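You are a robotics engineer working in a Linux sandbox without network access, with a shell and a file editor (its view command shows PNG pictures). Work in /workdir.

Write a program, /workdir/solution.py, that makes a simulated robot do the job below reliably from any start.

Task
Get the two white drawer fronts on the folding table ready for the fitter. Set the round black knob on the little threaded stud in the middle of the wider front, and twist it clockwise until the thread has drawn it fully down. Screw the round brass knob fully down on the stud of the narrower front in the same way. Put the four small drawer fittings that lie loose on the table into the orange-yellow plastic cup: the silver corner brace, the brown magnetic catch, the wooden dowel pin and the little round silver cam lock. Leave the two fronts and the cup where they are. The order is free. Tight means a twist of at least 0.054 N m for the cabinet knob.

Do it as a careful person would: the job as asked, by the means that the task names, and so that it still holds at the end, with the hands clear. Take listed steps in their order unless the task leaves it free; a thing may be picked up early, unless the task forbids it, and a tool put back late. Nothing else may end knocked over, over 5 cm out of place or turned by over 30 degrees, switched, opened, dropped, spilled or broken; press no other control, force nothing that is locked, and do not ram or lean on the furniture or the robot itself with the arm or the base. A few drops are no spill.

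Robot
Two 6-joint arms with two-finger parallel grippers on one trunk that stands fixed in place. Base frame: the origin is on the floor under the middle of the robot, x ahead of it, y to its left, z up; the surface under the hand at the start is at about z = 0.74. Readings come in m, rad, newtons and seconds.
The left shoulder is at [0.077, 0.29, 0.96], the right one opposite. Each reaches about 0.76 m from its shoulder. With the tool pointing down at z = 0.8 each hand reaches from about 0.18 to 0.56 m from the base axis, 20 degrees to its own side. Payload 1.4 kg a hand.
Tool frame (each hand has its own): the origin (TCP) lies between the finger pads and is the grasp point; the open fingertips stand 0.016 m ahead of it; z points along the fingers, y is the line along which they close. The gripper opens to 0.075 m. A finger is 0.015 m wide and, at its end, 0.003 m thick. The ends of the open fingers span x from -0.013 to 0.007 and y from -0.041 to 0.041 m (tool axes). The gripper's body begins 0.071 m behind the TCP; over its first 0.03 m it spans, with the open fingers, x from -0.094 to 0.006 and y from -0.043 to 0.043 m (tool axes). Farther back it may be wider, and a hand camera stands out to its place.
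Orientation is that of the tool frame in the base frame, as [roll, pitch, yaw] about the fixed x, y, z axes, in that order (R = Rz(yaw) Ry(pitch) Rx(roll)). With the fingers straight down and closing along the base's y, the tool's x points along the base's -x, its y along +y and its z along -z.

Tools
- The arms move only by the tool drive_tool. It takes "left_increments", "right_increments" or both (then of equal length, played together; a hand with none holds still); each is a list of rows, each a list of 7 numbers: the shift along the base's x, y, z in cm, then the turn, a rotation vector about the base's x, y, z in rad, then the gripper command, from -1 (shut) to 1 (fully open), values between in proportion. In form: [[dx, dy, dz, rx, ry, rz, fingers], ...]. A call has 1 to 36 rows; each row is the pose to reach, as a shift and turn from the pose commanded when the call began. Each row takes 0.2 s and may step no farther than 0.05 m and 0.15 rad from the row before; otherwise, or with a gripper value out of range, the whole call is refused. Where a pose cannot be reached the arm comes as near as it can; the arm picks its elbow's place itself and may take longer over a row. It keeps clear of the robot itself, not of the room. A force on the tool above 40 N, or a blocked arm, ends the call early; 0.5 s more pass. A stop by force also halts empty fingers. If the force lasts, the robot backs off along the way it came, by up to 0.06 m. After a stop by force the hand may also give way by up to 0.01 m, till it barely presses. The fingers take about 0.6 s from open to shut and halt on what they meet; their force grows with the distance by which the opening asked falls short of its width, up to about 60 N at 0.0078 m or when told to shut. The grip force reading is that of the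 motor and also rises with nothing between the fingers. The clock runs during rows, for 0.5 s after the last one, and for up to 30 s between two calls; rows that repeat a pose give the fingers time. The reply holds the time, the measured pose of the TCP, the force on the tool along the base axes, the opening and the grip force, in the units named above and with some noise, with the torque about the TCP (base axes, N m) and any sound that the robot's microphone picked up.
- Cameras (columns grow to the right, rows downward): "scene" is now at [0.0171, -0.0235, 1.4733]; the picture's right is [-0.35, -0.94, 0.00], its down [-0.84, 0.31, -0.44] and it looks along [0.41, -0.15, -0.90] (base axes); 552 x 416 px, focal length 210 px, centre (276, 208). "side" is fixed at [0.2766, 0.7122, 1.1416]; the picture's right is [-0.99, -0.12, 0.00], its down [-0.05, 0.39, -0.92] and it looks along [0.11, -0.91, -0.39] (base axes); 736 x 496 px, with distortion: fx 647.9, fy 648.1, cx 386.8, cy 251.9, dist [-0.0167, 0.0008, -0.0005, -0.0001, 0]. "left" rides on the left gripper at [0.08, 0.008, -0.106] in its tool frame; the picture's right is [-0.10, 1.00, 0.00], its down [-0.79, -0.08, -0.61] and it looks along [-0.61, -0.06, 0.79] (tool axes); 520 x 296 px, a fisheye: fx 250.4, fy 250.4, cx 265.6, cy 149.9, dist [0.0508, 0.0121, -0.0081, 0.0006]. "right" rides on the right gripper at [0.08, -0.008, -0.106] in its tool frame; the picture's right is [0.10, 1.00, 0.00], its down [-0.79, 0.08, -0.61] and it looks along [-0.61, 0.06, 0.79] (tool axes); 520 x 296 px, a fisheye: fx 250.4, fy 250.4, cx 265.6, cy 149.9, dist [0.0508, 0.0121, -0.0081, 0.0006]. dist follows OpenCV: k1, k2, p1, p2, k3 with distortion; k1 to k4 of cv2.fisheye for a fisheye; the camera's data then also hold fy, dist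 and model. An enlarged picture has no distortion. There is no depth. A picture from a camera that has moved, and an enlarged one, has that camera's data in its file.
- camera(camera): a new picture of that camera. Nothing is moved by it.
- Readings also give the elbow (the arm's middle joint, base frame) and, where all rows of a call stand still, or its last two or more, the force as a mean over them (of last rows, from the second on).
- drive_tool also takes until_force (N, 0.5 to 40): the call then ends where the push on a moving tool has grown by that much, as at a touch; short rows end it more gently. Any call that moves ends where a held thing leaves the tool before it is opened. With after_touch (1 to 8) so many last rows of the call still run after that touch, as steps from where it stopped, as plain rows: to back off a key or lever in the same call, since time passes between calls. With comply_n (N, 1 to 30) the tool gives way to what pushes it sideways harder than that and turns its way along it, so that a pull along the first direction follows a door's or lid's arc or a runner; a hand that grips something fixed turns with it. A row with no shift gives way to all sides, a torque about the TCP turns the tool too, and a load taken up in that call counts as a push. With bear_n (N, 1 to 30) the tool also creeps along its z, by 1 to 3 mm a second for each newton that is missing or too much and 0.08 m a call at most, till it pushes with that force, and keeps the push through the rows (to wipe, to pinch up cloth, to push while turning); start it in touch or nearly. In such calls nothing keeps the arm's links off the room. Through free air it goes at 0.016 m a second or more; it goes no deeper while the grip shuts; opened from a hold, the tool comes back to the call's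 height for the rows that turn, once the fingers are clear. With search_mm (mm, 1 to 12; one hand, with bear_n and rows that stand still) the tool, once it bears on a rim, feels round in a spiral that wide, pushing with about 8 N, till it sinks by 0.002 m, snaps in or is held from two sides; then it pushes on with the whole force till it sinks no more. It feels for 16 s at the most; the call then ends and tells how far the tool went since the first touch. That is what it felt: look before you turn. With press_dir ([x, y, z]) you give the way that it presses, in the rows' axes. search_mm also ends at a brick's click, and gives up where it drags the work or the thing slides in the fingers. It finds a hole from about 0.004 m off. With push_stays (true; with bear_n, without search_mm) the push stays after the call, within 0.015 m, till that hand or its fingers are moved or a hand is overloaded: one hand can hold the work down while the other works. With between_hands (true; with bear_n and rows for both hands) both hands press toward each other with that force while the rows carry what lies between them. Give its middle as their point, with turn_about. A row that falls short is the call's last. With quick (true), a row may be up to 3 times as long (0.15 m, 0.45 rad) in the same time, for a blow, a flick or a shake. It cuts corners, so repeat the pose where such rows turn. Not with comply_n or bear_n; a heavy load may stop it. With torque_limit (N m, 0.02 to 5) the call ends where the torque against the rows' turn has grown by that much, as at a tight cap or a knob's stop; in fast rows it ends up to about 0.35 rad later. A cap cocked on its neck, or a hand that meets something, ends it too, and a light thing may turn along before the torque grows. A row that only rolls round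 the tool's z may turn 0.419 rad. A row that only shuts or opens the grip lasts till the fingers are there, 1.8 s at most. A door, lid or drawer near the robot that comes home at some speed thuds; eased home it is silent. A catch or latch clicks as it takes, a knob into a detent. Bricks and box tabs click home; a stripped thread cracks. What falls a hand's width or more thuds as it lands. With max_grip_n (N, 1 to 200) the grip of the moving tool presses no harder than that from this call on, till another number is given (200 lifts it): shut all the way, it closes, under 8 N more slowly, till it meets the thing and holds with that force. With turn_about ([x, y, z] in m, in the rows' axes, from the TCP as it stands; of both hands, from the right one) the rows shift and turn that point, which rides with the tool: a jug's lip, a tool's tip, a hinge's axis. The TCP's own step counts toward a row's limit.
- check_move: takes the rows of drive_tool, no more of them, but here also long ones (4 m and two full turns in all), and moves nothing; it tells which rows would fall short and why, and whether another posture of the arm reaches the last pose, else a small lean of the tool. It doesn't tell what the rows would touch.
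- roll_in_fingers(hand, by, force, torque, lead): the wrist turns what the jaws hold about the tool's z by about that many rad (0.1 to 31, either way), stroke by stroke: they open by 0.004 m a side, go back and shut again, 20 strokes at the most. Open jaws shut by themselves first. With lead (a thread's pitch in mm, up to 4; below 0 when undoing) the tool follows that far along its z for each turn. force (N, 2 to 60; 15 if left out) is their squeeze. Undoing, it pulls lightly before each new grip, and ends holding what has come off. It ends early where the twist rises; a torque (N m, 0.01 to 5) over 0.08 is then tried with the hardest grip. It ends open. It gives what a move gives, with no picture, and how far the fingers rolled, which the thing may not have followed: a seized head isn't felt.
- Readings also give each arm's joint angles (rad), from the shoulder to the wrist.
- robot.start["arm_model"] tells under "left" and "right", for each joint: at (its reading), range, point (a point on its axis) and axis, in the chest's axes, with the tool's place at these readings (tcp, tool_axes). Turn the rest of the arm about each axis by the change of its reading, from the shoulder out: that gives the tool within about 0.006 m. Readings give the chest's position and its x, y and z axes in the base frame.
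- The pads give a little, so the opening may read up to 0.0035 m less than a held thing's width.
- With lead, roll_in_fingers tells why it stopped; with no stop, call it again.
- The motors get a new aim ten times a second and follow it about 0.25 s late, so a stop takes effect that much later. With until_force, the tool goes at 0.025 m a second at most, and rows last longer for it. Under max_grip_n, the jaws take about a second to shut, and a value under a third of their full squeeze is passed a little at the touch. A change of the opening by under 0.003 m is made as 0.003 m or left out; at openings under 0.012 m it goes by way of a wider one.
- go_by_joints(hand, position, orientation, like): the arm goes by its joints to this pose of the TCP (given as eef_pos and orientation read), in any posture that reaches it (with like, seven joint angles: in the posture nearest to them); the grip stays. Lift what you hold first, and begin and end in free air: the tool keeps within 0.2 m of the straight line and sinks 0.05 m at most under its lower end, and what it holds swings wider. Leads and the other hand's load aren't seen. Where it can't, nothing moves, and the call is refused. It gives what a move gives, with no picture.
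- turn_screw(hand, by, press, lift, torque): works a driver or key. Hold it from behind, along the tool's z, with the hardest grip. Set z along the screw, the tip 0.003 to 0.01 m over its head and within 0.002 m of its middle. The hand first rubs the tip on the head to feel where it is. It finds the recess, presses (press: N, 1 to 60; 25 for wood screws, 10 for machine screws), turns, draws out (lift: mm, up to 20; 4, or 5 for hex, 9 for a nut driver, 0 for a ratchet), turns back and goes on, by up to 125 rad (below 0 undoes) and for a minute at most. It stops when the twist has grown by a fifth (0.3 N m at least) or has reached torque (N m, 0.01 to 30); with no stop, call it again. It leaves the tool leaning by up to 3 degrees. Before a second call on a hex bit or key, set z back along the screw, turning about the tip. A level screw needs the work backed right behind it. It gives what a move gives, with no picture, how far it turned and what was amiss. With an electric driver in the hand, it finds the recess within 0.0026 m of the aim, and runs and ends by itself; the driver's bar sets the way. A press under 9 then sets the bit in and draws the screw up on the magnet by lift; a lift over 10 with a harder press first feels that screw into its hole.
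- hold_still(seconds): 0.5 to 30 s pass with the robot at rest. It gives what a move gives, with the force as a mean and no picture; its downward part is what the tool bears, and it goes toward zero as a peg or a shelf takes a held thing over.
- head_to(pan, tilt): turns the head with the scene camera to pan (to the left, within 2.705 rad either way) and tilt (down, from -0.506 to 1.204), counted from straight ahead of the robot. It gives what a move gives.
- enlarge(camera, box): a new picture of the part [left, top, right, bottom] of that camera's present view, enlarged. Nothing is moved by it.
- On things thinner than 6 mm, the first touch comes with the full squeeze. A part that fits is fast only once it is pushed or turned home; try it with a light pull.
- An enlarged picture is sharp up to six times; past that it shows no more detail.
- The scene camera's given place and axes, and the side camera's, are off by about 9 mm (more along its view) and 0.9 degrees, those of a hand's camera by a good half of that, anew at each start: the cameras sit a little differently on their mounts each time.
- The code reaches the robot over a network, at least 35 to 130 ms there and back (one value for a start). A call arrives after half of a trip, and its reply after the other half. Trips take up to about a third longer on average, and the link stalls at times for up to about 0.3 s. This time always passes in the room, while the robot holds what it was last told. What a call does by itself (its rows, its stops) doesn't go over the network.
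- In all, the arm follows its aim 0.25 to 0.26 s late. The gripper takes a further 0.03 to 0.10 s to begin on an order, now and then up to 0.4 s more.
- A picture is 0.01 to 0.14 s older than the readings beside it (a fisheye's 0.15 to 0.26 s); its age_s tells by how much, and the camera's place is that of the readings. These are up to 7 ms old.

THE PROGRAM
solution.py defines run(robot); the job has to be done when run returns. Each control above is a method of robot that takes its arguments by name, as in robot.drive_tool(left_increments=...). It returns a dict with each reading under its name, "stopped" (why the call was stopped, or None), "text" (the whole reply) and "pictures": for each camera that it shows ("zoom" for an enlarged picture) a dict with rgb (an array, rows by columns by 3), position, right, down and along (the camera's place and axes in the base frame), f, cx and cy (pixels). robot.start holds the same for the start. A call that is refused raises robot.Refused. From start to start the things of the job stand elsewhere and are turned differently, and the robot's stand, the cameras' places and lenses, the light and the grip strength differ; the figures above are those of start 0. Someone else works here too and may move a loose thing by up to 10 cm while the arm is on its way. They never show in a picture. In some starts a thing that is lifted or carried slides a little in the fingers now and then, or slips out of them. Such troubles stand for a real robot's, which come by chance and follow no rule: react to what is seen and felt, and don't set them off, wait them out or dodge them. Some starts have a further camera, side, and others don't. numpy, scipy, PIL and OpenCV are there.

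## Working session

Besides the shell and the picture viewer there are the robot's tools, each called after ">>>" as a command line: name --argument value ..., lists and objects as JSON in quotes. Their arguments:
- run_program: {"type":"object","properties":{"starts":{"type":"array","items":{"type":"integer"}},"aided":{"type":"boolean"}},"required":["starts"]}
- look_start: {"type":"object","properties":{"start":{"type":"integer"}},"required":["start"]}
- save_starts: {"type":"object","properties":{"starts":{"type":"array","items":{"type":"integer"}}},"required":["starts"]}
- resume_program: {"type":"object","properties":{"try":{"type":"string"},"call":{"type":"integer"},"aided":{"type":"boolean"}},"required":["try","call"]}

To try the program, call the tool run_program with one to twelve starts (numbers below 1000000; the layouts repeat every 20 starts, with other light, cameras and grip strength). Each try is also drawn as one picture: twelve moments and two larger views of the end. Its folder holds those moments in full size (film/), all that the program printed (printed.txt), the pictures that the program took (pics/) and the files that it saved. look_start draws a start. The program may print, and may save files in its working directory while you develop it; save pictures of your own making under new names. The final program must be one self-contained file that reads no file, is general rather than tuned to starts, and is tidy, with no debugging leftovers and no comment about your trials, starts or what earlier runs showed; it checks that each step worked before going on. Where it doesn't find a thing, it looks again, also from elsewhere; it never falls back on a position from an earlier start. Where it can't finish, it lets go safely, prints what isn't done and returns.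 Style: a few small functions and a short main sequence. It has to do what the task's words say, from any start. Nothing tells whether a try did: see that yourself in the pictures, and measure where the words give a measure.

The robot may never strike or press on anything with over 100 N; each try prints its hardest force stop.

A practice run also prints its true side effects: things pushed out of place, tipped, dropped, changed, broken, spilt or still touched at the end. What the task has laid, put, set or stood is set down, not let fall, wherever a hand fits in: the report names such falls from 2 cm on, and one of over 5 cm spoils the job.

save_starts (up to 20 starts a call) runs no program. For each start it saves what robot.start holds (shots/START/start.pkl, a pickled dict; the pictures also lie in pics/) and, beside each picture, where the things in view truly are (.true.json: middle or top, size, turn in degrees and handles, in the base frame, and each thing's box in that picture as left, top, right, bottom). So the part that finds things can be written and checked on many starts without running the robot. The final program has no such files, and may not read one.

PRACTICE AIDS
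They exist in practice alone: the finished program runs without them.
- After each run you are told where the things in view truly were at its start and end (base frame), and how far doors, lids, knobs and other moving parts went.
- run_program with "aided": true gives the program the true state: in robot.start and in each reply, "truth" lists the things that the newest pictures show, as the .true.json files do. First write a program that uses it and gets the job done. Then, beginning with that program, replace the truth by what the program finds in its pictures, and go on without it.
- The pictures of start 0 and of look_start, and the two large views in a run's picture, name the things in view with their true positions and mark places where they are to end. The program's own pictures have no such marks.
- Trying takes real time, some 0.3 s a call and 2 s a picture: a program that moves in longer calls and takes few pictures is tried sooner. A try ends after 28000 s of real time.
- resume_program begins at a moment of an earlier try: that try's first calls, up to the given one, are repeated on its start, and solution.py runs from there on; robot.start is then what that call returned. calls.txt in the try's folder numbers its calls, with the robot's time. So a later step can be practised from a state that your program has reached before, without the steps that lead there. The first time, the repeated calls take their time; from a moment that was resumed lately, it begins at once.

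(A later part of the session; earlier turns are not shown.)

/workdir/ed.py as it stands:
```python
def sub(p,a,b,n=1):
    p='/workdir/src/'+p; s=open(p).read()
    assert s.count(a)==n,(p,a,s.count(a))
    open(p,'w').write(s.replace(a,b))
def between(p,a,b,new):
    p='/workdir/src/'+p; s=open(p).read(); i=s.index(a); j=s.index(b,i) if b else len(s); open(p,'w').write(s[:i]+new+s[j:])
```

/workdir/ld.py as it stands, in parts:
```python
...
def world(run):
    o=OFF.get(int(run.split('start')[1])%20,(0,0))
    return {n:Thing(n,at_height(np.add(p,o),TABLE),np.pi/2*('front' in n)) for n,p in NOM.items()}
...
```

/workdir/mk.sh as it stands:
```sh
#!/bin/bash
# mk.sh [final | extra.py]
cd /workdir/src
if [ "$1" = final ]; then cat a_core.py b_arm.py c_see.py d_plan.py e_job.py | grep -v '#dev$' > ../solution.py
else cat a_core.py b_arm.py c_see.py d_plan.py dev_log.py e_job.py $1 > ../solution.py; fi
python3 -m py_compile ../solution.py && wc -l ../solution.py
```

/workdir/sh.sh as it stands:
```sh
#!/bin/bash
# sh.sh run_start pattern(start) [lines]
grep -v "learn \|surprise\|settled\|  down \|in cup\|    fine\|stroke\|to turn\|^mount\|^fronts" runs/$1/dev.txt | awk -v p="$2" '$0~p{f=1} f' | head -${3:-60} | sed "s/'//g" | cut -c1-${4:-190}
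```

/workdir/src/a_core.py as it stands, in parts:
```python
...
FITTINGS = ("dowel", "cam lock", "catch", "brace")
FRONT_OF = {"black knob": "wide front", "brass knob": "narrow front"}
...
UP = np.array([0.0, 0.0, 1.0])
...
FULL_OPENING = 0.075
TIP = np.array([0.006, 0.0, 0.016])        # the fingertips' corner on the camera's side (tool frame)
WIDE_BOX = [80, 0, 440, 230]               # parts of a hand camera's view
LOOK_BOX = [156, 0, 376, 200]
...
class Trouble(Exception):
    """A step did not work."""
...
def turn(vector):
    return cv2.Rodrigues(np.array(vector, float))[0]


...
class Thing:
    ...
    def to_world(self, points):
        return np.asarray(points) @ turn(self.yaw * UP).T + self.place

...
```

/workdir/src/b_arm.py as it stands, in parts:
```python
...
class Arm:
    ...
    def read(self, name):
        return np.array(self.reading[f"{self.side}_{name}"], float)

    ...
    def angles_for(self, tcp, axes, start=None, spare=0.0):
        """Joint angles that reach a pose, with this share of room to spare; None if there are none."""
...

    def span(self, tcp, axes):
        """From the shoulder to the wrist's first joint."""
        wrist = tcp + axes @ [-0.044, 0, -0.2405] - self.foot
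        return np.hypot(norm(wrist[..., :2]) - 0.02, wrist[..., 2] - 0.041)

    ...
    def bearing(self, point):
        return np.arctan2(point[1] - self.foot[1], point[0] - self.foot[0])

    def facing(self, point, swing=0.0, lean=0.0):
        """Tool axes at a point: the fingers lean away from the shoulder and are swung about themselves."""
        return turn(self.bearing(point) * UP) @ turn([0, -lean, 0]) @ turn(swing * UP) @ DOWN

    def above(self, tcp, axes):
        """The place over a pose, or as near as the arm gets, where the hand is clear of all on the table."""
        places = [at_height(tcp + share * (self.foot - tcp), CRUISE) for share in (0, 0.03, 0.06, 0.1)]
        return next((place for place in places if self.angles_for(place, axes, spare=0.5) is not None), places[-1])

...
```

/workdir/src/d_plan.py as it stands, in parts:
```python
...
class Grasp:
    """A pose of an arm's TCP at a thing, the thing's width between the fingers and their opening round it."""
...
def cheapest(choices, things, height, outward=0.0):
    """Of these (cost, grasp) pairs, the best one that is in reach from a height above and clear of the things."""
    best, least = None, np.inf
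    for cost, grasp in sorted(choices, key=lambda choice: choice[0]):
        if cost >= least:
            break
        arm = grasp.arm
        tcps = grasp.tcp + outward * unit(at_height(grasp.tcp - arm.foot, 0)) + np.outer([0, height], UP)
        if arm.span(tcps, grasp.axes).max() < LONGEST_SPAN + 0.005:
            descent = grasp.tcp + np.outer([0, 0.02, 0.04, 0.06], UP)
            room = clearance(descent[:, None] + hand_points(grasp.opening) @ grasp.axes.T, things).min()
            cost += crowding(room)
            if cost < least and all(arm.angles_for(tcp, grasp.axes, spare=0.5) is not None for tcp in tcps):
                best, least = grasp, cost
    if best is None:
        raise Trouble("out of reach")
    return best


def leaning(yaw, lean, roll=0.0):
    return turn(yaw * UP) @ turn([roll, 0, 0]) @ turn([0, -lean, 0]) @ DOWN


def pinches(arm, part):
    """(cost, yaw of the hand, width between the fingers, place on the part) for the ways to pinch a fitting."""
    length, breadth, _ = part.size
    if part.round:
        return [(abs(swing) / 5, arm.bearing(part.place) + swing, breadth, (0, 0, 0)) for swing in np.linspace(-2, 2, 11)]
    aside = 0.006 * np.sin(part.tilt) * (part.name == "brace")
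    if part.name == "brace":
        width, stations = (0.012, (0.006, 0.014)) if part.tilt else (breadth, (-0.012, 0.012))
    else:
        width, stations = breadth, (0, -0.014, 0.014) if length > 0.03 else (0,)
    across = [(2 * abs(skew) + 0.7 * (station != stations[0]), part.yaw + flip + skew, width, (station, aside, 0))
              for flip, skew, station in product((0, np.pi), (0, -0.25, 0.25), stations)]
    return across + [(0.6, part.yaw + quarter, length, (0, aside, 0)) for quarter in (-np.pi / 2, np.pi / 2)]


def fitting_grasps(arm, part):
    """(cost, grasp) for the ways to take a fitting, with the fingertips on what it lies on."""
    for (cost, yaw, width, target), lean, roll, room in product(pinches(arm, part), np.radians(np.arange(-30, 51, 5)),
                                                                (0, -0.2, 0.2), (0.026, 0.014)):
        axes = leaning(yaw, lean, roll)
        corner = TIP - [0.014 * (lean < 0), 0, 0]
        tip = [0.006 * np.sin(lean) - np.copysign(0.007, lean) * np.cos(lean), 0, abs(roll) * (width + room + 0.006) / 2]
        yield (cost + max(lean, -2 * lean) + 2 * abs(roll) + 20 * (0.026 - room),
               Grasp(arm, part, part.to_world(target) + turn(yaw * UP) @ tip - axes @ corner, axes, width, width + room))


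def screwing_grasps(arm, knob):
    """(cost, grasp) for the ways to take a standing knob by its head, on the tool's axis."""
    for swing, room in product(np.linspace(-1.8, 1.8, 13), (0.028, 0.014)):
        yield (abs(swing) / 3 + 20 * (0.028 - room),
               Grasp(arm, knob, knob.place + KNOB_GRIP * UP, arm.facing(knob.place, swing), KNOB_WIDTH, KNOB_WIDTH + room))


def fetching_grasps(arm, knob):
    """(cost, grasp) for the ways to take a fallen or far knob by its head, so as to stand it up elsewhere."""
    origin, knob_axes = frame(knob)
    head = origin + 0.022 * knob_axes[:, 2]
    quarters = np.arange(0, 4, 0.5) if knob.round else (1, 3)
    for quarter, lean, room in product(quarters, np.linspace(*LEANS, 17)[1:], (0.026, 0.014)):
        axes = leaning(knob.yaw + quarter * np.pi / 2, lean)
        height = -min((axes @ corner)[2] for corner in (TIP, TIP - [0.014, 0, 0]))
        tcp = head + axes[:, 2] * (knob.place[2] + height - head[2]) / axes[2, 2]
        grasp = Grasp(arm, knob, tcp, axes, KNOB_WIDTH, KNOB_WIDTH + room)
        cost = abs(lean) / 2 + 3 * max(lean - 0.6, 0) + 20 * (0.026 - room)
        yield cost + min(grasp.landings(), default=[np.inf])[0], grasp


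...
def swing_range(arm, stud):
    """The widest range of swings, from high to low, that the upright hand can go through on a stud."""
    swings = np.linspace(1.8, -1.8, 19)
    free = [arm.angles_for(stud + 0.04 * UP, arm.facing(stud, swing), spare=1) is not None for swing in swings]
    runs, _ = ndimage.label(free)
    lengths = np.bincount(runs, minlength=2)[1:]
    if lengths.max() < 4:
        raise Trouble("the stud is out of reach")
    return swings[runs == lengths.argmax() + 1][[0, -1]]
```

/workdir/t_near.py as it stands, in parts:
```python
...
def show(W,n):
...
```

```bash
cd /workdir && cat > /tmp/e1.py <<'EOF'
import sys; sys.path.insert(0,'/workdir')
from ed import *
between('d_plan.py','def pinches','def screwing_grasps','''def pinches(arm, part):
    """(cost, yaw of the hand, width between the fingers, place on the part) for the ways to pinch a fitting."""
    length, width, _ = part.size
    if part.round:
        return [(abs(swing) / 5, arm.bearing(part.place) + swing, width, np.zeros(3)) for swing in np.linspace(-2, 2, 11)]
    aside, stations = 0, (0, -0.014, 0.014) if length > 0.03 else (0,)
    if part.name == "brace":
        aside, width, stations = (0.006 * np.sin(part.tilt), 0.012, (0.006,)) if part.tilt else (0, width, (-0.012,))
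    across = [(2 * abs(skew) + 0.7 * (station != stations[0]), part.yaw + flip + skew, width, (station, aside, 0))
              for flip, skew, station in product((0, np.pi), (0, -0.25, 0.25), stations)]
    return across + [(0.6, part.yaw + quarter, length, (0, aside, 0)) for quarter in (-np.pi / 2, np.pi / 2)]


def fitting_grasps(arm, part):
    """(cost, grasp) for the ways to take a fitting, with the fingertips on what it lies on."""
    leans = np.radians(np.arange(-30, 51, 5))
    for (cost, yaw, width, target), lean, roll in product(pinches(arm, part), leans, (0, -0.2, 0.2)):
        axes = leaning(yaw, lean, roll)
        ahead = 0.006 * np.sin(lean) - np.copysign(0.007, lean) * np.cos(lean)
        tcp = part.to_world(target) + turn(yaw * UP) @ [ahead, 0, 0] - axes @ TIP_CORNERS[int(lean < 0)]
        for room in (0.026, 0.014):
            yield (cost + max(lean, -2 * lean) + 2 * abs(roll) + 20 * (0.026 - room),
                   Grasp(arm, part, tcp + abs(roll) * (width + room + 0.006) / 2 * UP, axes, width, width + room))


''')
sub('d_plan.py','height = -min((axes @ corner)[2] for corner in (TIP, TIP - [0.014, 0, 0]))','height = -(TIP_CORNERS @ axes[2]).min()')
sub('a_core.py',"""TIP = np.array([0.006, 0.0, 0.016])        # the fingertips' corner on the camera's side (tool frame)
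""","""TIP_CORNERS = np.array([[0.006, 0.0, 0.016], [-0.008, 0.0, 0.016]])    # of the fingertips (tool frame)
TIP = TIP_CORNERS[0]                       # the one on the camera's side
""")
sub('d_plan.py','''            if cost < least and all(arm.angles_for(tcp, grasp.axes, spare=0.5) is not None for tcp in tcps):
                best, least = grasp, cost
''','''            if cost < least and room > -0.003 and all(arm.reaches(tcp, grasp.axes) for tcp in tcps):
                best, least = grasp, cost
''')
sub('d_plan.py','''        raise Trouble("out of reach")
    return best''','''        raise Trouble("there is no clear way to it")
    return best''')
sub('b_arm.py','''    def span(self, tcp, axes):''','''    def reaches(self, tcp, axes, spare=0.5):
        return self.angles_for(tcp, axes, spare=spare) is not None

    def span(self, tcp, axes):''')
sub('b_arm.py','if self.angles_for(place, axes, spare=0.5) is not None), places[-1])','if self.reaches(place, axes)), places[-1])')
sub('d_plan.py','[arm.angles_for(stud + 0.04 * UP, arm.facing(stud, swing), spare=1) is not None for swing in swings]','[arm.reaches(stud + 0.04 * UP, arm.facing(stud, swing), spare=1) for swing in swings]')
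EOF
python3 /tmp/e1.py; time python3 t_near.py 120 1; cat > t_x.py <<'EOF'
from t_near import *
for st in (0,11,4,16,1,13):
    W=world(f'start{st}'); print(st)
    for n in (*FITTINGS,*FRONT_OF): print(show(W,n)[1])
EOF
python3 t_x.py
```

```text
dowel      right z [ 32.3 -11. ] y [ 0.05  0.98 -0.2 ] at [-11.4   0.7] open 24 clr 8.6 cup 2.7s
19 cam lock [422.9  98.9] gap 5 narrow front | cam lock   left  z [0. 0.] y [0.11 0.99 0.  ] at [-1.  0.] open 29 clr 2.8 narrow front 2.5s
16 brass knob [271.5   5.7] gap 2 narrow front | brass knob left  z [0. 0.] y [0.05 1.   0.  ] at [0. 0.] open 60 clr 4.4 narrow front 0.1s
11 cam lock [571.7 213.4] gap 3 narrow front | cam lock   left  z [ 12.8 -13.3] y [ 0.16  0.97 -0.2 ] at [0.6 0.3] open 29 clr 0.9 narrow front 0.9s
19 catch [ 560.8 -177.9] gap 12 cup | catch      right z [0. 0.] y [ 1.   -0.04  0.  ] at [0. 1.] open 70 clr 3.7 cup 0.4s
9 cam lock [474.7 168.9] gap 7 narrow front | cam lock   left  z [0. 0.] y [-0.09  1.    0.  ] at [-1.  -0.2] open 41 clr 4.3 narrow front 0.3s
11 brass knob [419.6 152.9] gap 2 narrow front | brass knob left  z [0. 0.] y [0.09 1.   0.  ] at [0. 0.] open 60 clr 4.9 narrow front 0.0s
2 dowel [602.1  57.3] gap 10 cup | dowel      left  z [ 13.2 -22.7] y [-0.97 -0.12 -0.2 ] at [-0.7 -3.4] open 54 clr 1.3 cup 1.1s
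9 cam lock [472.4 126.4] gap 4 narrow front | cam lock   left  z [0. 0.] y [-0.  1.  0.] at [-1.  -0.1] open 41 clr 4.4 narrow front 0.3s
11 catch [ 696.2 -112.6] gap 20 brace | catch      right z [37.8  0.9] y [0.2  0.96 0.2 ] at [-11.2  -1.5] open 30 clr 3.6 brace 0.5s
4 dowel [670.  -30.3] gap 29 cup | dowel there is no clear way to it 0.4s
[(-2, 1), (0, 1), (2, 3), (4, 6), (6, 12)] 120
0
dowel      left  z [9.9 0. ] y [0. 1. 0.] at [0.1 0. ] open 36 clr 27.2 cup 0.1s
cam lock   left  z [ 4.8 -1.2] y [0.25 0.97 0.  ] at [-0.5  0.1] open 41 clr 36.5 dowel 0.1s
catch      right z [9.9 0. ] y [0. 1. 0.] at [0.1 0. ] open 42 clr 23.7 cup 0.1s
brace      right z [5. 0.] y [0. 1. 0.] at [-12.5   0. ] open 42 clr 23.8 wide front 0.1s
black knob right z [0. 0.] y [-0.69  0.72  0.  ] at [0. 0.] open 60 clr 19.7 wide front 0.0s
brass knob left  z [0. 0.] y [0.72 0.69 0.  ] at [0. 0.] open 60 clr 27.1 stand 0.0s
11
dowel      left  z [28.6  0. ] y [0. 1. 0.] at [2.1 0. ] open 36 clr 27.2 stud 0.1s
cam lock   left  z [24. -3.] y [0.12 0.99 0.  ] at [ 1.6 -0.2] open 41 clr 39.6 dowel 0.1s
catch      right z [36.8  0. ] y [0. 1. 0.] at [3.1 0. ] open 42 clr 9.5 stud 0.1s
brace      right z [28.6  0. ] y [0. 1. 0.] at [-9.9  0. ] open 42 clr 15.6 wide front 0.1s
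black knob right z [0. 0.] y [-0.63  0.78  0.  ] at [0. 0.] open 60 clr 20.8 wide front 0.0s
brass knob left  z [0. 0.] y [0.48 0.88 0.  ] at [0. 0.] open 60 clr 35.9 narrow front 0.0s
4
dowel      right z [32.9  0. ] y [0. 1. 0.] at [2.6 0. ] open 36 clr 16.7 stud 0.1s
cam lock   right z [29.7 21.7] y [-0.59  0.81  0.  ] at [2.5 1.8] open 41 clr 11.3 narrow front 0.1s
catch      right z [19.6  0. ] y [0. 1. 0.] at [1.1 0. ] open 42 clr 25.9 cup 0.1s
brace      right z [14.8  0. ] y [0. 1. 0.] at [-11.4   0. ] open 42 clr 21.2 wide front 0.1s
black knob right z [0. 0.] y [-0.36  0.93  0.  ] at [0. 0.] open 60 clr 26.2 wide front 0.0s
brass knob left  z [0. 0.] y [0.78 0.63 0.  ] at [0. 0.] open 60 clr 31.5 narrow front 0.0s
16
dowel      left  z [9.9 0. ] y [0. 1. 0.] at [0.1 0. ] open 36 clr 27.2 cup 0.1s
cam lock   left  z [ 4.4 -2.3] y [0.46 0.89 0.  ] at [-0.4  0.2] open 41 clr 34.4 dowel 0.1s
catch      right z [0. 0.] y [0. 1. 0.] at [-1.  0.] open 42 clr 21.9 cup 0.1s
brace      right z [0. 0.] y [0. 1. 0.] at [-13.   0.] open 42 clr 25.0 wide front 0.0s
black knob right z [0. 0.] y [-0.99  0.11  0.  ] at [0. 0.] open 46 clr 13.0 stand 0.1s
brass knob left  z [0. 0.] y [0.99 0.16 0.  ] at [0. 0.] open 46 clr 13.0 stand 0.0s
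1
dowel      left  z [19.6  0. ] y [0. 1. 0.] at [1.1 0. ] open 36 clr 29.9 cup 0.1s
cam lock   left  z [14.7 -2. ] y [0.13 0.99 0.  ] at [ 0.6 -0.1] open 41 clr 38.9 dowel 0.1s
catch      right z [28.6  0. ] y [0. 1. 0.] at [2.1 0. ] open 42 clr 25.8 wide front 0.1s
brace      right z [19.6  0. ] y [0. 1. 0.] at [-10.9   0. ] open 42 clr 19.3 wide front 0.1s
black knob right z [0. 0.] y [-0.69  0.72  0.  ] at [0. 0.] open 60 clr 19.7 wide front 0.0s
brass knob left  z [0. 0.] y [0.55 0.84 0.  ] at [0. 0.] open 60 clr 34.7 narrow front 0.0s
13
dowel      left  z [28.6  0. ] y [0. 1. 0.] at [2.1 0. ] open 36 clr 27.2 stud 0.1s
cam lock   left  z [18.6 -6.1] y [0.31 0.95 0.  ] at [ 1.1 -0.3] open 41 clr 38.2 dowel 0.1s
catch      right z [19.6  0. ] y [0. 1. 0.] at [1.1 0. ] open 42 clr 25.9 cup 0.1s
brace      right z [14.8  0. ] y [0. 1. 0.] at [-11.4   0. ] open 42 clr 21.2 wide front 0.1s
black knob right z [0. 0.] y [-0.5   0.87  0.  ] at [0. 0.] open 60 clr 23.5 wide front 0.0s
brass knob left  z [0. 0.] y [0.72 0.69 0.  ] at [0. 0.] open 60 clr 32.0 narrow front 0.0s
real	0m18.616s
user	0m18.695s
sys	0m0.054s
```

```bash
cd /workdir && cat > src/dev_ends.py <<'EOF'


_fg=fitting_grasps; _want={}
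def fitting_grasps(arm,part):
    rng=np.random.default_rng(int(abs(arm.robot.start['left_eef_pos'][0])*1e5)+len(part.name)*7+ord(part.name[0]))
    lean=rng.choice([-30,-20,-10,15,30]); st=rng.choice([-.014,.014]); roll=rng.choice([0,.2,-.2]); sk=rng.choice([0,.25,-.25])
    for c,g in _fg(arm,part):
        tip=(g.tcp+g.axes@[0,0,.016]-part.place)@turn(part.yaw*UP)
        l=np.degrees(np.arcsin(g.axes[2,0]))*-1
        yield 0.1*c+abs(l-lean)/20+(60*abs(tip[0]-st) if part.name in('dowel','catch') else 0)+3*abs(g.axes[2,1]-roll)+(0 if part.round else 3*abs(abs(g.axes[:,1]@turn(part.yaw*UP)[:,0])-abs(sk))),g
def screw_on(job,name): pass
EOF
cat > t_x.py <<'EOF'
from t_near import *
import t_near
exec(open('src/dev_ends.py').read())
t_near.fitting_grasps=fitting_grasps
for st in (0,16):
    W=world(f'start{st}'); print(st)
    for n in FITTINGS: print(show(W,n)[1])
print(leaning(0,.3)[2])
EOF
python3 t_x.py; ./mk.sh dev_ends.py
```

```text
0
dowel      left  z [14.4 -3.7] y [0.25 0.97 0.  ] at [14.6 -0.1] open 36 clr 22.9 cup 1.4s
cam lock   left  z [  3.3 -30.1] y [-0.96  0.21 -0.2 ] at [-1.6 -3.6] open 41 clr 37.7 narrow front 0.1s
catch      right z [14.8  0. ] y [0. 1. 0.] at [14.6  0. ] open 42 clr 23.3 cup 0.5s
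brace      right z [25.3 16.6] y [-0.24  0.95  0.2 ] at [-9.8 -0. ] open 42 clr 15.8 wide front 0.1s
16
dowel      left  z [14.4 -3.7] y [0.25 0.97 0.  ] at [14.6 -0.1] open 36 clr 22.9 cup 2.2s
cam lock   left  z [ -3.7 -30.1] y [-0.88  0.43 -0.2 ] at [-2.4 -3.1] open 41 clr 42.0 narrow front 0.1s
catch      right z [0. 0.] y [0. 1. 0.] at [13.  0.] open 42 clr 21.9 cup 0.3s
brace      right z [25.3 16.6] y [-0.24  0.95  0.2 ] at [-9.8 -0. ] open 42 clr 15.8 wide front 0.1s
[-0.296  0.    -0.955]
1441 ../solution.py
```

>>> run_program --starts '[160,164,167,176,179,171]' --aided true

```text
start 160: the program ran to its end; ended at 409 s after 215 calls; force stops 0; side effects: none; picture: runs/020_start160/film.png
truly, at the start (base frame, m): deep drawer front middle [0.41, -0.16, 0.749], turned 90.0 degrees; small drawer front middle [0.4, 0.14, 0.749], turned 90.0 degrees; corner brace middle [0.54, -0.2, 0.746], turned 0.0 degrees; parts cup middle [0.56, -0.01, 0.77], turned 0.0 degrees; magnetic catch middle [0.54, -0.13, 0.746], turned 0.0 degrees; dowel pin middle [0.53, 0.11, 0.745], turned 0.0 degrees; cam lock middle [0.53, 0.18, 0.746], turned 0.0 degrees; cabinet knob middle [0.27, 0.08, 0.754], turned 0.0 degrees; cabinet knob middle [0.27, -0.1, 0.754], turned 0.0 degrees
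truly, at the end (base frame, m): deep drawer front middle [0.41, -0.16, 0.749], turned 90.0 degrees; small drawer front middle [0.4, 0.14, 0.749], turned 90.0 degrees; corner brace middle [0.575, -0.002, 0.763], turned 42.0 degrees; parts cup middle [0.56, -0.01, 0.77], turned 0.0 degrees; magnetic catch middle [0.553, 0.001, 0.755], turned 7.0 degrees; dowel pin middle [0.55, -0.02, 0.75], turned -21.0 degrees; cam lock middle [0.539, -0.031, 0.75], turned 50.0 degrees; sash brush middle [0.491, -0.7, 0.748], turned 0.0 degrees; cabinet knob middle [0.27, -0.1, 0.754], turned 0.0 degrees; claw hammer middle [0.62, -0.416, 0.754], turned 12.0 degrees; cabinet knob middle [0.27, 0.08, 0.754], turned 0.0 degrees
truly, parts that move: heat pump remote power button slides from 0 (shut) to 3 (open) mm: -0 at the start, -0 to -0 on the way, -0 at the end; left nail slides from 0 (shut) to 26 (open) mm: 0 at the start, 0 to 0 on the way, 0 at the end; heat pump remote warmer button slides from 0 (shut) to 3 (open) mm: -0 at the start, -0 to -0 on the way, -0 at the end; heat pump remote cooler button slides from 0 (shut) to 3 (open) mm: -0 at the start, -0 to -0 on the way, -0 at the end
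Done.

start 164: the program ran to its end; ended at 403 s after 217 calls; force stops 0; side effects: none; picture: runs/020_start164/film.png
truly, at the start (base frame, m): deep drawer front middle [0.46, -0.26, 0.749], turned 90.0 degrees; small drawer front middle [0.45, 0.04, 0.749], turned 90.0 degrees; corner brace middle [0.59, -0.3, 0.746], turned 0.0 degrees; parts cup middle [0.61, -0.11, 0.77], turned 0.0 degrees; magnetic catch middle [0.59, -0.23, 0.746], turned 0.0 degrees; dowel pin middle [0.58, 0.01, 0.745], turned 0.0 degrees; cam lock middle [0.58, 0.08, 0.746], turned 0.0 degrees; cabinet knob middle [0.32, -0.2, 0.754], turned 0.0 degrees; cabinet knob middle [0.32, -0.02, 0.754], turned 0.0 degrees
truly, at the end (base frame, m): deep drawer front middle [0.46, -0.26, 0.749], turned 90.0 degrees; small drawer front middle [0.45, 0.04, 0.749], turned 90.0 degrees; corner brace middle [0.625, -0.104, 0.764], turned 6.0 degrees; parts cup middle [0.61, -0.11, 0.77], turned 0.0 degrees; magnetic catch middle [0.615, -0.094, 0.752], turned 29.0 degrees; dowel pin middle [0.626, -0.112, 0.749], turned 19.0 degrees; cam lock middle [0.583, -0.099, 0.752], turned -108.0 degrees; cabinet knob middle [0.32, -0.2, 0.754], turned 0.0 degrees
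truly, parts that move: left nail slides from 0 (shut) to 26 (open) mm: 0 at the start, 0 to 0 on the way, 0 at the end; heat pump remote power button slides from 0 (shut) to 3 (open) mm: -0 at the start, -0 to -0 on the way, -0 at the end; heat pump remote warmer button slides from 0 (shut) to 3 (open) mm: -0 at the start, -0 to -0 on the way, -0 at the end; heat pump remote cooler button slides from 0 (shut) to 3 (open) mm: -0 at the start, -0 to -0 on the way, -0 at the end
Done.

start 167: the program ran to its end; ended at 381 s after 207 calls; force stops 0; side effects: none; picture: runs/020_start167/film.png
truly, at the start (base frame, m): deep drawer front middle [0.41, -0.26, 0.749], turned 90.0 degrees; small drawer front middle [0.4, 0.04, 0.749], turned 90.0 degrees; corner brace middle [0.54, -0.3, 0.746], turned 0.0 degrees; parts cup middle [0.56, -0.11, 0.77], turned 0.0 degrees; magnetic catch middle [0.54, -0.23, 0.746], turned 0.0 degrees; dowel pin middle [0.53, 0.01, 0.745], turned 0.0 degrees; cam lock middle [0.53, 0.08, 0.746], turned 0.0 degrees; cabinet knob middle [0.27, -0.02, 0.754], turned 0.0 degrees; cabinet knob middle [0.27, -0.2, 0.754], turned 0.0 degrees
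truly, at the end (base frame, m): deep drawer front middle [0.41, -0.26, 0.749], turned 90.0 degrees; small drawer front middle [0.4, 0.04, 0.749], turned 90.0 degrees; corner brace middle [0.575, -0.099, 0.785], turned 22.0 degrees; parts cup middle [0.56, -0.11, 0.77], turned 0.0 degrees; magnetic catch middle [0.567, -0.104, 0.772], turned 20.0 degrees; dowel pin middle [0.573, -0.101, 0.749], turned 14.0 degrees; cam lock middle [0.573, -0.098, 0.76], turned 27.0 degrees; cabinet knob middle [0.27, -0.2, 0.754], turned 0.0 degrees; claw hammer middle [0.62, -0.516, 0.754], turned 12.0 degrees
truly, parts that move: left nail slides from 0 (shut) to 26 (open) mm: 0 at the start, 0 to 0 on the way, 0 at the end; heat pump remote power button slides from 0 (shut) to 3 (open) mm: -0 at the start, -0 to -0 on the way, -0 at the end; heat pump remote warmer button slides from 0 (shut) to 3 (open) mm: -0 at the start, -0 to -0 on the way, -0 at the end; heat pump remote cooler button slides from 0 (shut) to 3 (open) mm: -0 at the start, -0 to -0 on the way, -0 at the end
Done.

start 176: the program ran to its end; ended at 838 s after 417 calls; force stops 0; side effects: none; picture: runs/020_start176/film.png
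truly, at the start (base frame, m): deep drawer front middle [0.36, -0.26, 0.749], turned 90.0 degrees; small drawer front middle [0.35, 0.04, 0.749], turned 90.0 degrees; corner brace middle [0.49, -0.3, 0.746], turned 0.0 degrees; parts cup middle [0.51, -0.11, 0.77], turned 0.0 degrees; magnetic catch middle [0.49, -0.23, 0.746], turned 0.0 degrees; dowel pin middle [0.48, 0.01, 0.745], turned 0.0 degrees; cam lock middle [0.48, 0.08, 0.746], turned 0.0 degrees; cabinet knob middle [0.22, -0.02, 0.754], turned 0.0 degrees; cabinet knob middle [0.22, -0.2, 0.754], turned 0.0 degrees
truly, at the end (base frame, m): deep drawer front middle [0.36, -0.26, 0.749], turned 90.0 degrees; small drawer front middle [0.35, 0.04, 0.749], turned 90.0 degrees; corner brace middle [0.507, -0.144, 0.75], turned 45.0 degrees; parts cup middle [0.49, -0.141, 0.77], turned 5.0 degrees; magnetic catch middle [0.487, -0.13, 0.75], turned 31.0 degrees; dowel pin middle [0.473, -0.141, 0.762], turned 21.0 degrees; cam lock middle [0.461, -0.145, 0.75], turned 135.0 degrees; cabinet knob middle [0.22, -0.2, 0.754], turned 0.0 degrees; claw hammer middle [0.57, -0.516, 0.754], turned 12.0 degrees; sash brush middle [0.441, -0.8, 0.748], turned 0.0 degrees
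truly, parts that move: heat pump remote power button slides from 0 (shut) to 3 (open) mm: -0 at the start, -0 to -0 on the way, -0 at the end; heat pump remote warmer button slides from 0 (shut) to 3 (open) mm: -0 at the start, -0 to -0 on the way, -0 at the end; heat pump remote cooler button slides from 0 (shut) to 3 (open) mm: -0 at the start, -0 to -0 on the way, -0 at the end; left nail slides from 0 (shut) to 26 (open) mm: 0 at the start, 0 to 0 on the way, 0 at the end
dowel: the dowel is not where it was
dowel: it is not where it was
dowel: the dowel is not where it was
dowel: out of reach
dowel: out of reach
Done.

start 179: the program ran to its end; ended at 481 s after 250 calls; force stops 0; side effects: none; picture: runs/020_start179/film.png
truly, at the start (base frame, m): deep drawer front middle [0.36, -0.26, 0.749], turned 90.0 degrees; small drawer front middle [0.35, 0.04, 0.749], turned 90.0 degrees; corner brace middle [0.49, -0.3, 0.746], turned 0.0 degrees; parts cup middle [0.51, -0.11, 0.77], turned 0.0 degrees; magnetic catch middle [0.49, -0.23, 0.746], turned 0.0 degrees; dowel pin middle [0.48, 0.01, 0.745], turned 0.0 degrees; cam lock middle [0.48, 0.08, 0.746], turned 0.0 degrees; cabinet knob middle [0.22, -0.02, 0.754], turned 0.0 degrees; cabinet knob middle [0.22, -0.2, 0.754], turned 0.0 degrees
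truly, at the end (base frame, m): deep drawer front middle [0.36, -0.26, 0.749], turned 90.0 degrees; small drawer front middle [0.35, 0.04, 0.749], turned 90.0 degrees; corner brace middle [0.508, -0.118, 0.752], turned 3.0 degrees; parts cup middle [0.51, -0.11, 0.77], turned 0.0 degrees; magnetic catch middle [0.518, -0.097, 0.752], turned 16.0 degrees; dowel pin middle [0.513, -0.137, 0.749], turned 5.0 degrees; cam lock middle [0.536, -0.105, 0.752], turned 13.0 degrees; cabinet knob middle [0.22, -0.2, 0.754], turned 0.0 degrees; claw hammer middle [0.57, -0.516, 0.754], turned 12.0 degrees
truly, parts that move: left nail slides from 0 (shut) to 26 (open) mm: 0 at the start, 0 to 0 on the way, 0 at the end; heat pump remote power button slides from 0 (shut) to 3 (open) mm: -0 at the start, -0 to -0 on the way, -0 at the end; heat pump remote warmer button slides from 0 (shut) to 3 (open) mm: -0 at the start, -0 to -0 on the way, -0 at the end; heat pump remote cooler button slides from 0 (shut) to 3 (open) mm: -0 at the start, -0 to -0 on the way, -0 at the end
cam lock: the cam lock is not where it was
Done.

start 171: the program ran to its end; ended at 923 s after 434 calls; force stops 0; side effects: corner brace was let fall 3 cm into its place; dowel pin was let fall 3 cm into its place; picture: runs/020_start171/film.png
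truly, at the start (base frame, m): deep drawer front middle [0.51, -0.11, 0.749], turned 90.0 degrees; small drawer front middle [0.5, 0.19, 0.749], turned 90.0 degrees; corner brace middle [0.64, -0.15, 0.746], turned 0.0 degrees; parts cup middle [0.66, 0.04, 0.77], turned 0.0 degrees; magnetic catch middle [0.64, -0.08, 0.746], turned 0.0 degrees; dowel pin middle [0.63, 0.16, 0.745], turned 0.0 degrees; cam lock middle [0.63, 0.23, 0.746], turned 0.0 degrees; cabinet knob middle [0.37, -0.05, 0.754], turned 0.0 degrees; cabinet knob middle [0.37, 0.13, 0.754], turned 0.0 degrees
truly, at the end (base frame, m): deep drawer front middle [0.51, -0.11, 0.749], turned 90.0 degrees; small drawer front middle [0.5, 0.19, 0.749], turned 90.0 degrees; corner brace middle [0.668, 0.051, 0.75], turned 40.0 degrees; parts cup middle [0.66, 0.04, 0.77], turned 0.0 degrees; magnetic catch middle [0.727, -0.081, 0.746], turned 0.0 degrees; dowel pin middle [0.661, 0.026, 0.749], turned -15.0 degrees; cam lock middle [0.637, 0.04, 0.752], turned 59.0 degrees; cabinet knob middle [0.37, 0.13, 0.754], turned 0.0 degrees
truly, parts that move: left nail slides from 0 (shut) to 26 (open) mm: 0 at the start, 0 to 0 on the way, 0 at the end; heat pump remote power button slides from 0 (shut) to 3 (open) mm: -0 at the start, -0 to -0 on the way, -0 at the end; heat pump remote warmer button slides from 0 (shut) to 3 (open) mm: -0 at the start, -0 to -0 on the way, -0 at the end; heat pump remote cooler button slides from 0 (shut) to 3 (open) mm: -0 at the start, -0 to -0 on the way, -0 at the end; right nail slides from 0 (shut) to 26 (open) mm: 0 at the start, 0 to 0 on the way, 0 at the end; middle nail slides from 0 (shut) to 26 (open) mm: 0 at the start, 0 to 0 on the way, 0 at the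 end
catch: the catch is not where it was
catch: it is not in the fingers
catch: the catch is not where it was
catch: there is no clear way to it
catch: the catch is not where it was
catch: the catch is not where it was
Not done: catch.
```

```bash
cd /workdir && ./sh.sh 020_start171 "== catch" 70 220
```

```text
== catch 106 318 203.6
  grasp right [628.2 -82.  756.5] z [32.9  0. ] y [ 0.  57.3  0. ] 42.0 tilt 0.0
   spot catch 0.65 [ 4.1 -3.2] -1.2
   spot catch 0.0 [0. 0.] -1.2
TROUBLE catch the catch is not where it was 136
  found cup [(0.78, 668, 37, 740, 0, *), (0.78, 669, 37, 740, 0), (0.2, 340, 154, 740, 0)]
  found dowel [(0.19, 637, 412, 740, 102), (0.11, 717, 357, 740, 6), (0.11, 714, 357, 740, 8), (0.1, 709, 358, 740, -5)]
  found cam lock [(0.3, 308, -194, 740, 92), (0.3, 309, 131, 740, 102), (0.3, 307, -195, 740, 90), (0.29, 654, -152, 740, 12)]
  found catch [(0.42, 633, 370, 740, 98, *), (0.29, 642, 352, 740, 169), (0.22, 671, -6, 740, 133)]
  found brace [(0.65, 649, -152, 740, 2, *), (0.37, 313, 417, 740, 265), (0.35, 264, 289, 740, 237), (0.32, 311, 208, 740, 93)]
  found black knob [(0.78, 378, -50, 740, 0, *), (0.26, 293, -280, 740, 0), (0.25, 293, -321, 740, 0), (0.25, 297, 292, 740, 0)]
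  found brass knob [(0.79, 378, 130, 740, 0, *)]
== catch 146 421 268.9
  look catch [(0.52, 638, 374, 740, 100, 0)]
    # 168 []
  grasp left [635.6 362.4 762.3] z [ 20.8 -22. ] y [-51.2 -23.1 -11.4] 42.0 tilt 0.0
   spot catch 0.47 [ 2.5 -1.1] 93.2
   spot catch 0.34 [ 0.4 14.1] 93.2
  touch 12.8 lean 31.9 off [-7.8 -3.8 -1.1]
  gripped # 183 t 360.4 tcp [635.7 371.2 781. ] z [ 18.3 -25. ] j6 1.531 F [-2.1 -1.   1. ] T [-0.07  0.04 -0.01] w 0.0 41.9
TROUBLE catch it is not in the fingers 183
  found cup [(0.81, 667, 39, 740, 0, *), (0.8, 667, 39, 740, 0)]
  found dowel [(0.35, 640, 374, 740, 94), (0.15, 701, 356, 740, -3), (0.14, 701, 356, 740, -3), (0.11, 731, 358, 740, 9)]
  found cam lock [(0.35, 306, -377, 740, 90), (0.32, 653, -150, 740, 28), (0.3, 307, -194, 740, 96), (0.3, 310, 445, 740, 86)]
  found catch [(0.33, 634, 370, 740, 96), (0.32, 635, 370, 740, 87), (0.22, 668, -5, 740, 136), (0.2, 709, 100, 740, 16)]
  found brace [(0.62, 647, -151, 740, -1, *), (0.36, 264, 294, 740, 236), (0.32, 311, 414, 740, 274), (0.31, 311, 232, 740, 266)]
  found black knob [(0.79, 377, -49, 740, 0, *), (0.29, 292, -273, 740, 0), (0.29, 293, -274, 740, 0), (0.26, 291, -110, 740, 0)]
  found brass knob [(0.78, 378, 130, 740, 0, *)]
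  found catch [(0.27, 692, -40, 740, 121), (0.14, 621, 49, 740, 96)]
  found catch []
  found catch [(0.26, 653, -7, 740, 168)]
  found catch [(0.21, 626, 11, 740, 94), (0.2, 625, 11, 740, 90)]
  found catch [(0.51, 638, 369, 740, 84, *), (0.49, 637, 369, 740, 83), (0.16, 681, 79, 740, 160), (0.16, 680, 79, 740, 156)]
== brace 250 696 513.0
  grasp right [ 628.7 -148.9  761.3] z [30.1 -3.1] y [-12.8  54.7 -11.4] 42.0 tilt 0.0
   spot brace 0.67 [ 2.4 -1.3] -1.2
   spot brace 0.63 [-0.1 -2.7] -1.2
  touch 2.6 lean 31.9 off [-4.   0.6 -0.2]
  gripped # 266 t 545.6 tcp [ 625.4 -154.4  763.2] z [30.  -2.8] j6 0.007 F [ 3.   1.3 -0.2] T [ 0.04 -0.03 -0.02] w 0.0156 21.6
   spot cup 0.53 [10.2  8. ] 0.0
   round cup [-5.4 -6.6  2.9] [0. 0.] 0.92
  release lean 56.0 low 34.0 cup [671.6  40.3 742.9] [666.8  38.9 740. ] room 8.9
   # 286 [(corner, [0.679, 0.052, 0.795], 31.0, 26, 0.781), (parts , [0.66, 0.04, 0.77], 0.0, 0, 0.74), (dowel , [0.669, 0.027, 0.749], -29.0, 0, 0.744), (cam lo, [0.637, 0.04, 0.752], 60.0, 90, 0.741)]
== black knob 288 780 578.3
== brass knob 288 780 578.3
== catch 288 780 578.3
  look catch [(0.49, 642, 371, 740, 86, 0)]
    # 292 []
  grasp left [636.  354.2 761.1] z [18.2 24.2] y [ 53.4 -17.3  11.4] 30.0 tilt 0.0
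   spot catch 0.0 [0. 0.] 86.4
TROUBLE catch the catch is not where it was 296
  found cup [(0.79, 668, 37, 740, 0, *), (0.78, 668, 37, 740, 0), (0.21, 356, 155, 740, 0)]
  found dowel [(0.27, 685, -9, 740, 148), (0.25, 684, -9, 740, 146), (0.22, 666, 351, 740, 10), (0.16, 640, 419, 740, 100)]
  found cam lock [(0.34, 310, 159, 740, 120), (0.29, 308, -195, 740, 90), (0.28, 707, -83, 740, 84), (0.28, 308, -195, 740, 92)]
  found catch [(0.33, 633, 411, 740, 88), (0.23, 704, 355, 740, 24), (0.15, 638, 369, 740, 85)]
  found brace [(0.21, 311, -46, 740, 263), (0.2, 313, 416, 740, 265), (0.2, 265, 284, 740, 238), (0.17, 308, -288, 740, 87)]
  found black knob [(0.78, 378, -51, 740, 0, *), (0.29, 294, -284, 740, 0), (0.27, 294, -284, 740, 0), (0.26, 290, 26, 740, 0)]
  found brass knob [(0.8, 378, 129, 740, 0, *)]
  found catch [(0.48, 715, -86, 740, 54, *), (0.48, 717, -88, 740, 62), (0.16, 623, 48, 740, 100)]
== catch 328 906 673.3
  look catch [(0.82, 738, -87, 740, 1, 0)]
    # 351 [(magnet, [0.727, -0.081, 0.746], 0.0, 0, 0.74)]
TROUBLE catch there is no clear way to it 351
  found cup [(0.77, 668, 37, 740, 0, *), (0.76, 669, 37, 740, 0), (0.16, 352, 102, 740, 0)]
  found dowel [(0.14, 639, 416, 740, 101), (0.05, 737, 357, 740, 8)]
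  found cam lock [(0.32, 309, 159, 740, 120), (0.29, 308, -194, 740, 94), (0.28, 308, -195, 740, 90), (0.28, 707, -83, 740, 90)]
  found catch [(0.52, 635, 370, 740, 97, *), (0.51, 634, 370, 740, 97)]
  found brace [(0.25, 311, 209, 740, 86), (0.21, 312, 416, 740, 266), (0.19, 310, -46, 740, 259), (0.16, 309, -289, 740, 86)]
  found black knob [(0.79, 378, -50, 740, 0, *), (0.27, 293, -280, 740, 0), (0.27, 278, -106, 740, 0), (0.26, 293, -280, 740, 0)]
  found brass knob [(0.76, 378, 129, 740, 0, *)]
```

```bash
cd /workdir && ./sh.sh 020_start176 "== dowel" 90 220
```

```text
== dowel 8 102 7.6
  grasp right [469.5  11.4 760.8] z [14.4 11.6] y [-2.4 56.1 11.4] 35.5 tilt 0.0
   spot dowel 0.84 [6.8 1. ] -0.4
   spot dowel 0.0 [0. 0.] -0.4
TROUBLE dowel the dowel is not where it was 37
  found cup [(0.69, 516, -104, 740, 0, *), (0.69, 516, -104, 740, 0), (0.21, 232, -31, 740, 0)]
  found dowel [(0.74, 484, 229, 740, 89, *), (0.66, 537, -48, 740, -6), (0.65, 537, -48, 740, 174), (0.64, 537, -48, 740, 174)]
  found cam lock [(0.77, 487, 86, 740, -6, *), (0.4, 476, -295, 740, 72), (0.35, 200, -90, 740, 48), (0.28, 200, 135, 740, 90)]
  found catch [(0.74, 496, -225, 740, 4, *), (0.48, 740, 245, 740, 97), (0.47, 543, -50, 740, 178), (0.46, 544, -50, 740, 1)]
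  found brace [(0.78, 495, -296, 740, 0, *), (0.47, 501, 230, 740, 87), (0.44, 201, -250, 740, 266), (0.42, 202, 151, 740, 265)]
  found black knob [(0.88, 225, -193, 740, 0, *), (0.25, 119, -370, 740, 0), (0.22, 713, -454, 740, 0), (0.22, 460, -294, 740, 0)]
  found brass knob [(0.84, 226, -13, 740, 0, *), (0.21, 648, 51, 740, 0)]
== dowel 47 216 92.7
  look dowel [(0.33, 484, 273, 740, 99, 0)]
    # 72 []
TROUBLE dowel it is not where it was 72
  found cup [(0.8, 515, -104, 740, 0, *), (0.8, 513, -105, 740, 0), (0.23, 230, -46, 740, 0)]
  found dowel [(0.75, 535, -48, 740, -3, *), (0.74, 535, -48, 740, 176), (0.73, 535, -48, 740, -4), (0.72, 535, -48, 740, 177)]
  found cam lock [(0.78, 485, 86, 740, 0, *), (0.4, 473, -295, 740, 98), (0.35, 197, -90, 740, 60), (0.28, 231, -189, 740, 24)]
  found catch [(0.69, 494, -225, 740, 180, *), (0.49, 542, -50, 740, -1), (0.48, 723, 228, 740, 6), (0.47, 537, -50, 740, 178)]
  found brace [(0.79, 493, -295, 740, 1, *), (0.45, 199, -249, 740, 266), (0.44, 201, 151, 740, 266), (0.43, 199, -250, 740, 85)]
  found black knob [(0.89, 223, -192, 740, 0, *), (0.26, 202, -265, 740, 0), (0.23, 526, -522, 740, 0), (0.22, 458, -293, 740, 0)]
  found brass knob [(0.82, 224, -13, 740, 0, *), (0.2, 648, 50, 740, 0)]
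== cam lock 81 318 165.2
  grasp left [479.3  88.4 756.9] z [ 25.6 -12.9] y [25.8 51.1  0. ] 41.0 tilt 0.0
   spot cam lock 0.74 [5.1 1.9] 0.0
   spot cam lock 0.69 [ 0.2 -1. ] 0.0
  touch 1.9 lean 30.0 off [-1.3  1.8 -0. ]
  gripped # 112 t 242.8 tcp [485.3  90.1 758.4] z [ 25.8 -12.7] j6 0.0 F [-0.9 -0.2  2.9] T [0.08 0.05 0.04] w 0.0139 26.4
   spot cup 0.62 [ 6.8 -4.9] 0.0
   round cup [-5.4  4.1  4.2] [0. 0.] 0.84
  release lean 40.0 low 12.0 cup [ 516.1 -105.1  744.2] [ 514.7 -104.3  740. ] room 9.2
   # 132 [(parts , [0.51, -0.11, 0.77], 0.0, 0, 0.74), (cam lo, [0.521, -0.124, 0.756], -15.0, 9, 0.748)]
== catch 135 460 279.9
  grasp right [ 474.7 -229.6  761.3] z [25.2 16.8] y [-14.3  54.3  11.4] 42.0 tilt 0.0
   spot catch 0.65 [ 2.8 -0.8] 180.4
   spot catch 0.61 [-0.1  1. ] 182.8
  touch 1.1 lean 31.9 off [-0.3 -0.2 -0.1]
  gripped # 167 t 334.3 tcp [ 477.3 -231.6  760.1] z [24.4 17.7] j6 -0.215 F [-2.7 -0.1  1.9] T [ 0.   -0.02  0.01] w 0.0156 20.7
   spot cup 0.33 [-33.1  -3.5] 0.0
   round cup [  7.   -6.4 -21.5] [0. 0.] 0.75
  release lean 8.0 low 8.0 cup [ 488.5 -114.2  718.5] [ 514.7 -104.3  740. ] room 17.8
   # 191 [(parts , [0.504, -0.115, 0.77], -3.0, 0, 0.74), (magnet, [0.496, -0.112, 0.758], 24.0, 19, 0.745), (cam lo, [0.477, -0.114, 0.752], 120.0, 19, 0.743)]
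== brace 194 609 379.1
  grasp right [ 480.1 -298.5  761.1] z [-2.3 12.2] y [12.8 54.7 11.4] 42.0 tilt 0.0
   spot brace 0.62 [-4.2 -1.8] -0.0
   spot brace 0.59 [3.7 0.5] -1.2
  touch 3.4 lean 12.5 off [-2.  -1.1 -0.1]
  gripped # 206 t 397.2 tcp [ 479.5 -299.2  762. ] z [-1.9 12.1] j6 0.065 F [ 4.2 -1.5  1.1] T [-0.12 -0.11  0.05] w 0.0155 25.8
   spot cup 0.7 [-7.1  1.4] 0.0
   round cup [-3.8 -2.2  6.8] [0. 0.] 0.8
  release lean 8.0 low 8.0 cup [ 503.7 -105.   746.8] [ 514.7 -104.3  740. ] room 12.6
   # 226 [(corner, [0.506, -0.11, 0.776], 25.0, 14, 0.765), (parts , [0.495, -0.114, 0.77], 3.0, 0, 0.74), (magnet, [0.493, -0.109, 0.756], 30.0, 16, 0.744), (cam lo, [0.467, -0.119, 0.751], 132.0, 15, 0.743)]
== black knob 229 697 437.0
== brass knob 229 697 437.0
== dowel 229 697 437.0
  look dowel [(0.41, 548, -16, 740, 8, 0)]
    # 232 [(dowel , [0.53, -0.054, 0.745], -5.0, 0, 0.74)]
  grasp left [528.1 -15.  759.6] z [25.4 -7. ] y [ -7.4  55.7 -11.4] 23.5 tilt 0.0
   spot dowel 0.29 [ -7.5 -27. ] 12.0
TROUBLE dowel the dowel is not where it was 237
  found cup [(0.79, 502, -107, 740, 0, *), (0.22, 231, -48, 740, 0)]
  found dowel [(0.85, 539, -49, 740, -4, *), (0.83, 538, -49, 740, -4), (0.83, 538, -48, 740, 176), (0.54, 486, 231, 740, 89)]
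  found cam lock [(0.3, 202, -90, 740, 52), (0.29, 99, -321, 740, 100), (0.29, 145, -395, 740, 54), (0.27, 217, -188, 740, 60)]
  found catch [(0.49, 541, -50, 740, 173), (0.48, 541, -50, 740, 177), (0.47, 541, -50, 740, 176), (0.33, 483, 233, 740, 80)]
  found brace [(0.42, 90, -378, 740, 231), (0.36, 206, 300, 740, 88), (0.32, 206, 151, 740, 267), (0.3, 203, -249, 740, 265)]
  found black knob [(0.87, 226, -193, 740, 0, *), (0.28, 73, -402, 740, 0), (0.25, 432, -543, 740, 0), (0.23, 95, -326, 740, 0)]
  found brass knob [(0.84, 228, -13, 740, 0, *), (0.2, 648, 49, 740, 0)]
== dowel 247 761 466.2
  look dowel [(0.42, 538, -26, 740, 19, 0)]
    # 269 [(dowel , [0.53, -0.054, 0.745], -5.0, 0, 0.74)]
  grasp left [532.2 -22.9 759.6] z [25.  -8.2] y [ -4.8  56.  -11.4] 23.5 tilt 0.0
   spot dowel 0.37 [  9.6 -22.1] 3.6
   spot dowel 0.75 [ 9.5 -6.2] -5.6
TROUBLE dowel out of reach 296
  found cup [(0.8, 496, -118, 740, 0, *), (0.35, 474, -123, 740, 0), (0.22, 230, -47, 740, 0)]
  found dowel [(0.79, 536, -48, 740, 174, *), (0.78, 536, -48, 740, 175), (0.62, 484, 229, 740, 88), (0.39, 652, 40, 740, 122)]
  found cam lock [(0.32, 200, -90, 740, 48), (0.29, 233, -190, 740, 30), (0.28, 685, -432, 740, 120), (0.28, 686, -432, 740, 120)]
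  found catch [(0.46, 532, -47, 740, 175), (0.46, 531, -47, 740, -5), (0.37, 479, 229, 740, 90), (0.36, 693, -490, 740, 16)]
  found brace [(0.38, 539, -61, 740, 353), (0.38, 540, -62, 740, 355), (0.37, 539, -62, 740, 355), (0.35, 201, -250, 740, 266)]
  found black knob [(0.87, 225, -192, 740, 0, *), (0.28, 121, -371, 740, 0), (0.21, 143, -409, 740, 0), (0.21, 428, -536, 740, 0)]
  found brass knob [(0.85, 225, -13, 740, 0, *), (0.22, 648, 51, 740, 0)]
== dowel 306 916 586.0
  look dowel [(0.46, 533, -39, 740, 18, 0)]
    # 328 [(dowel , [0.53, -0.054, 0.745], -5.0, 0, 0.74)]
  grasp right [540.1 -33.3 759.6] z [26.2 -2.3] y [-17.4  53.4 -11.4] 23.5 tilt 0.0
   spot dowel 0.39 [  2.2 -19.9] 4.8
   spot dowel 0.73 [12.2 10.3] -6.0
TROUBLE dowel out of reach 335
  found cup [(0.79, 495, -134, 740, 0, *), (0.78, 495, -134, 740, 0), (0.29, 466, -139, 740, 0), (0.21, 232, -30, 740, 0)]
```

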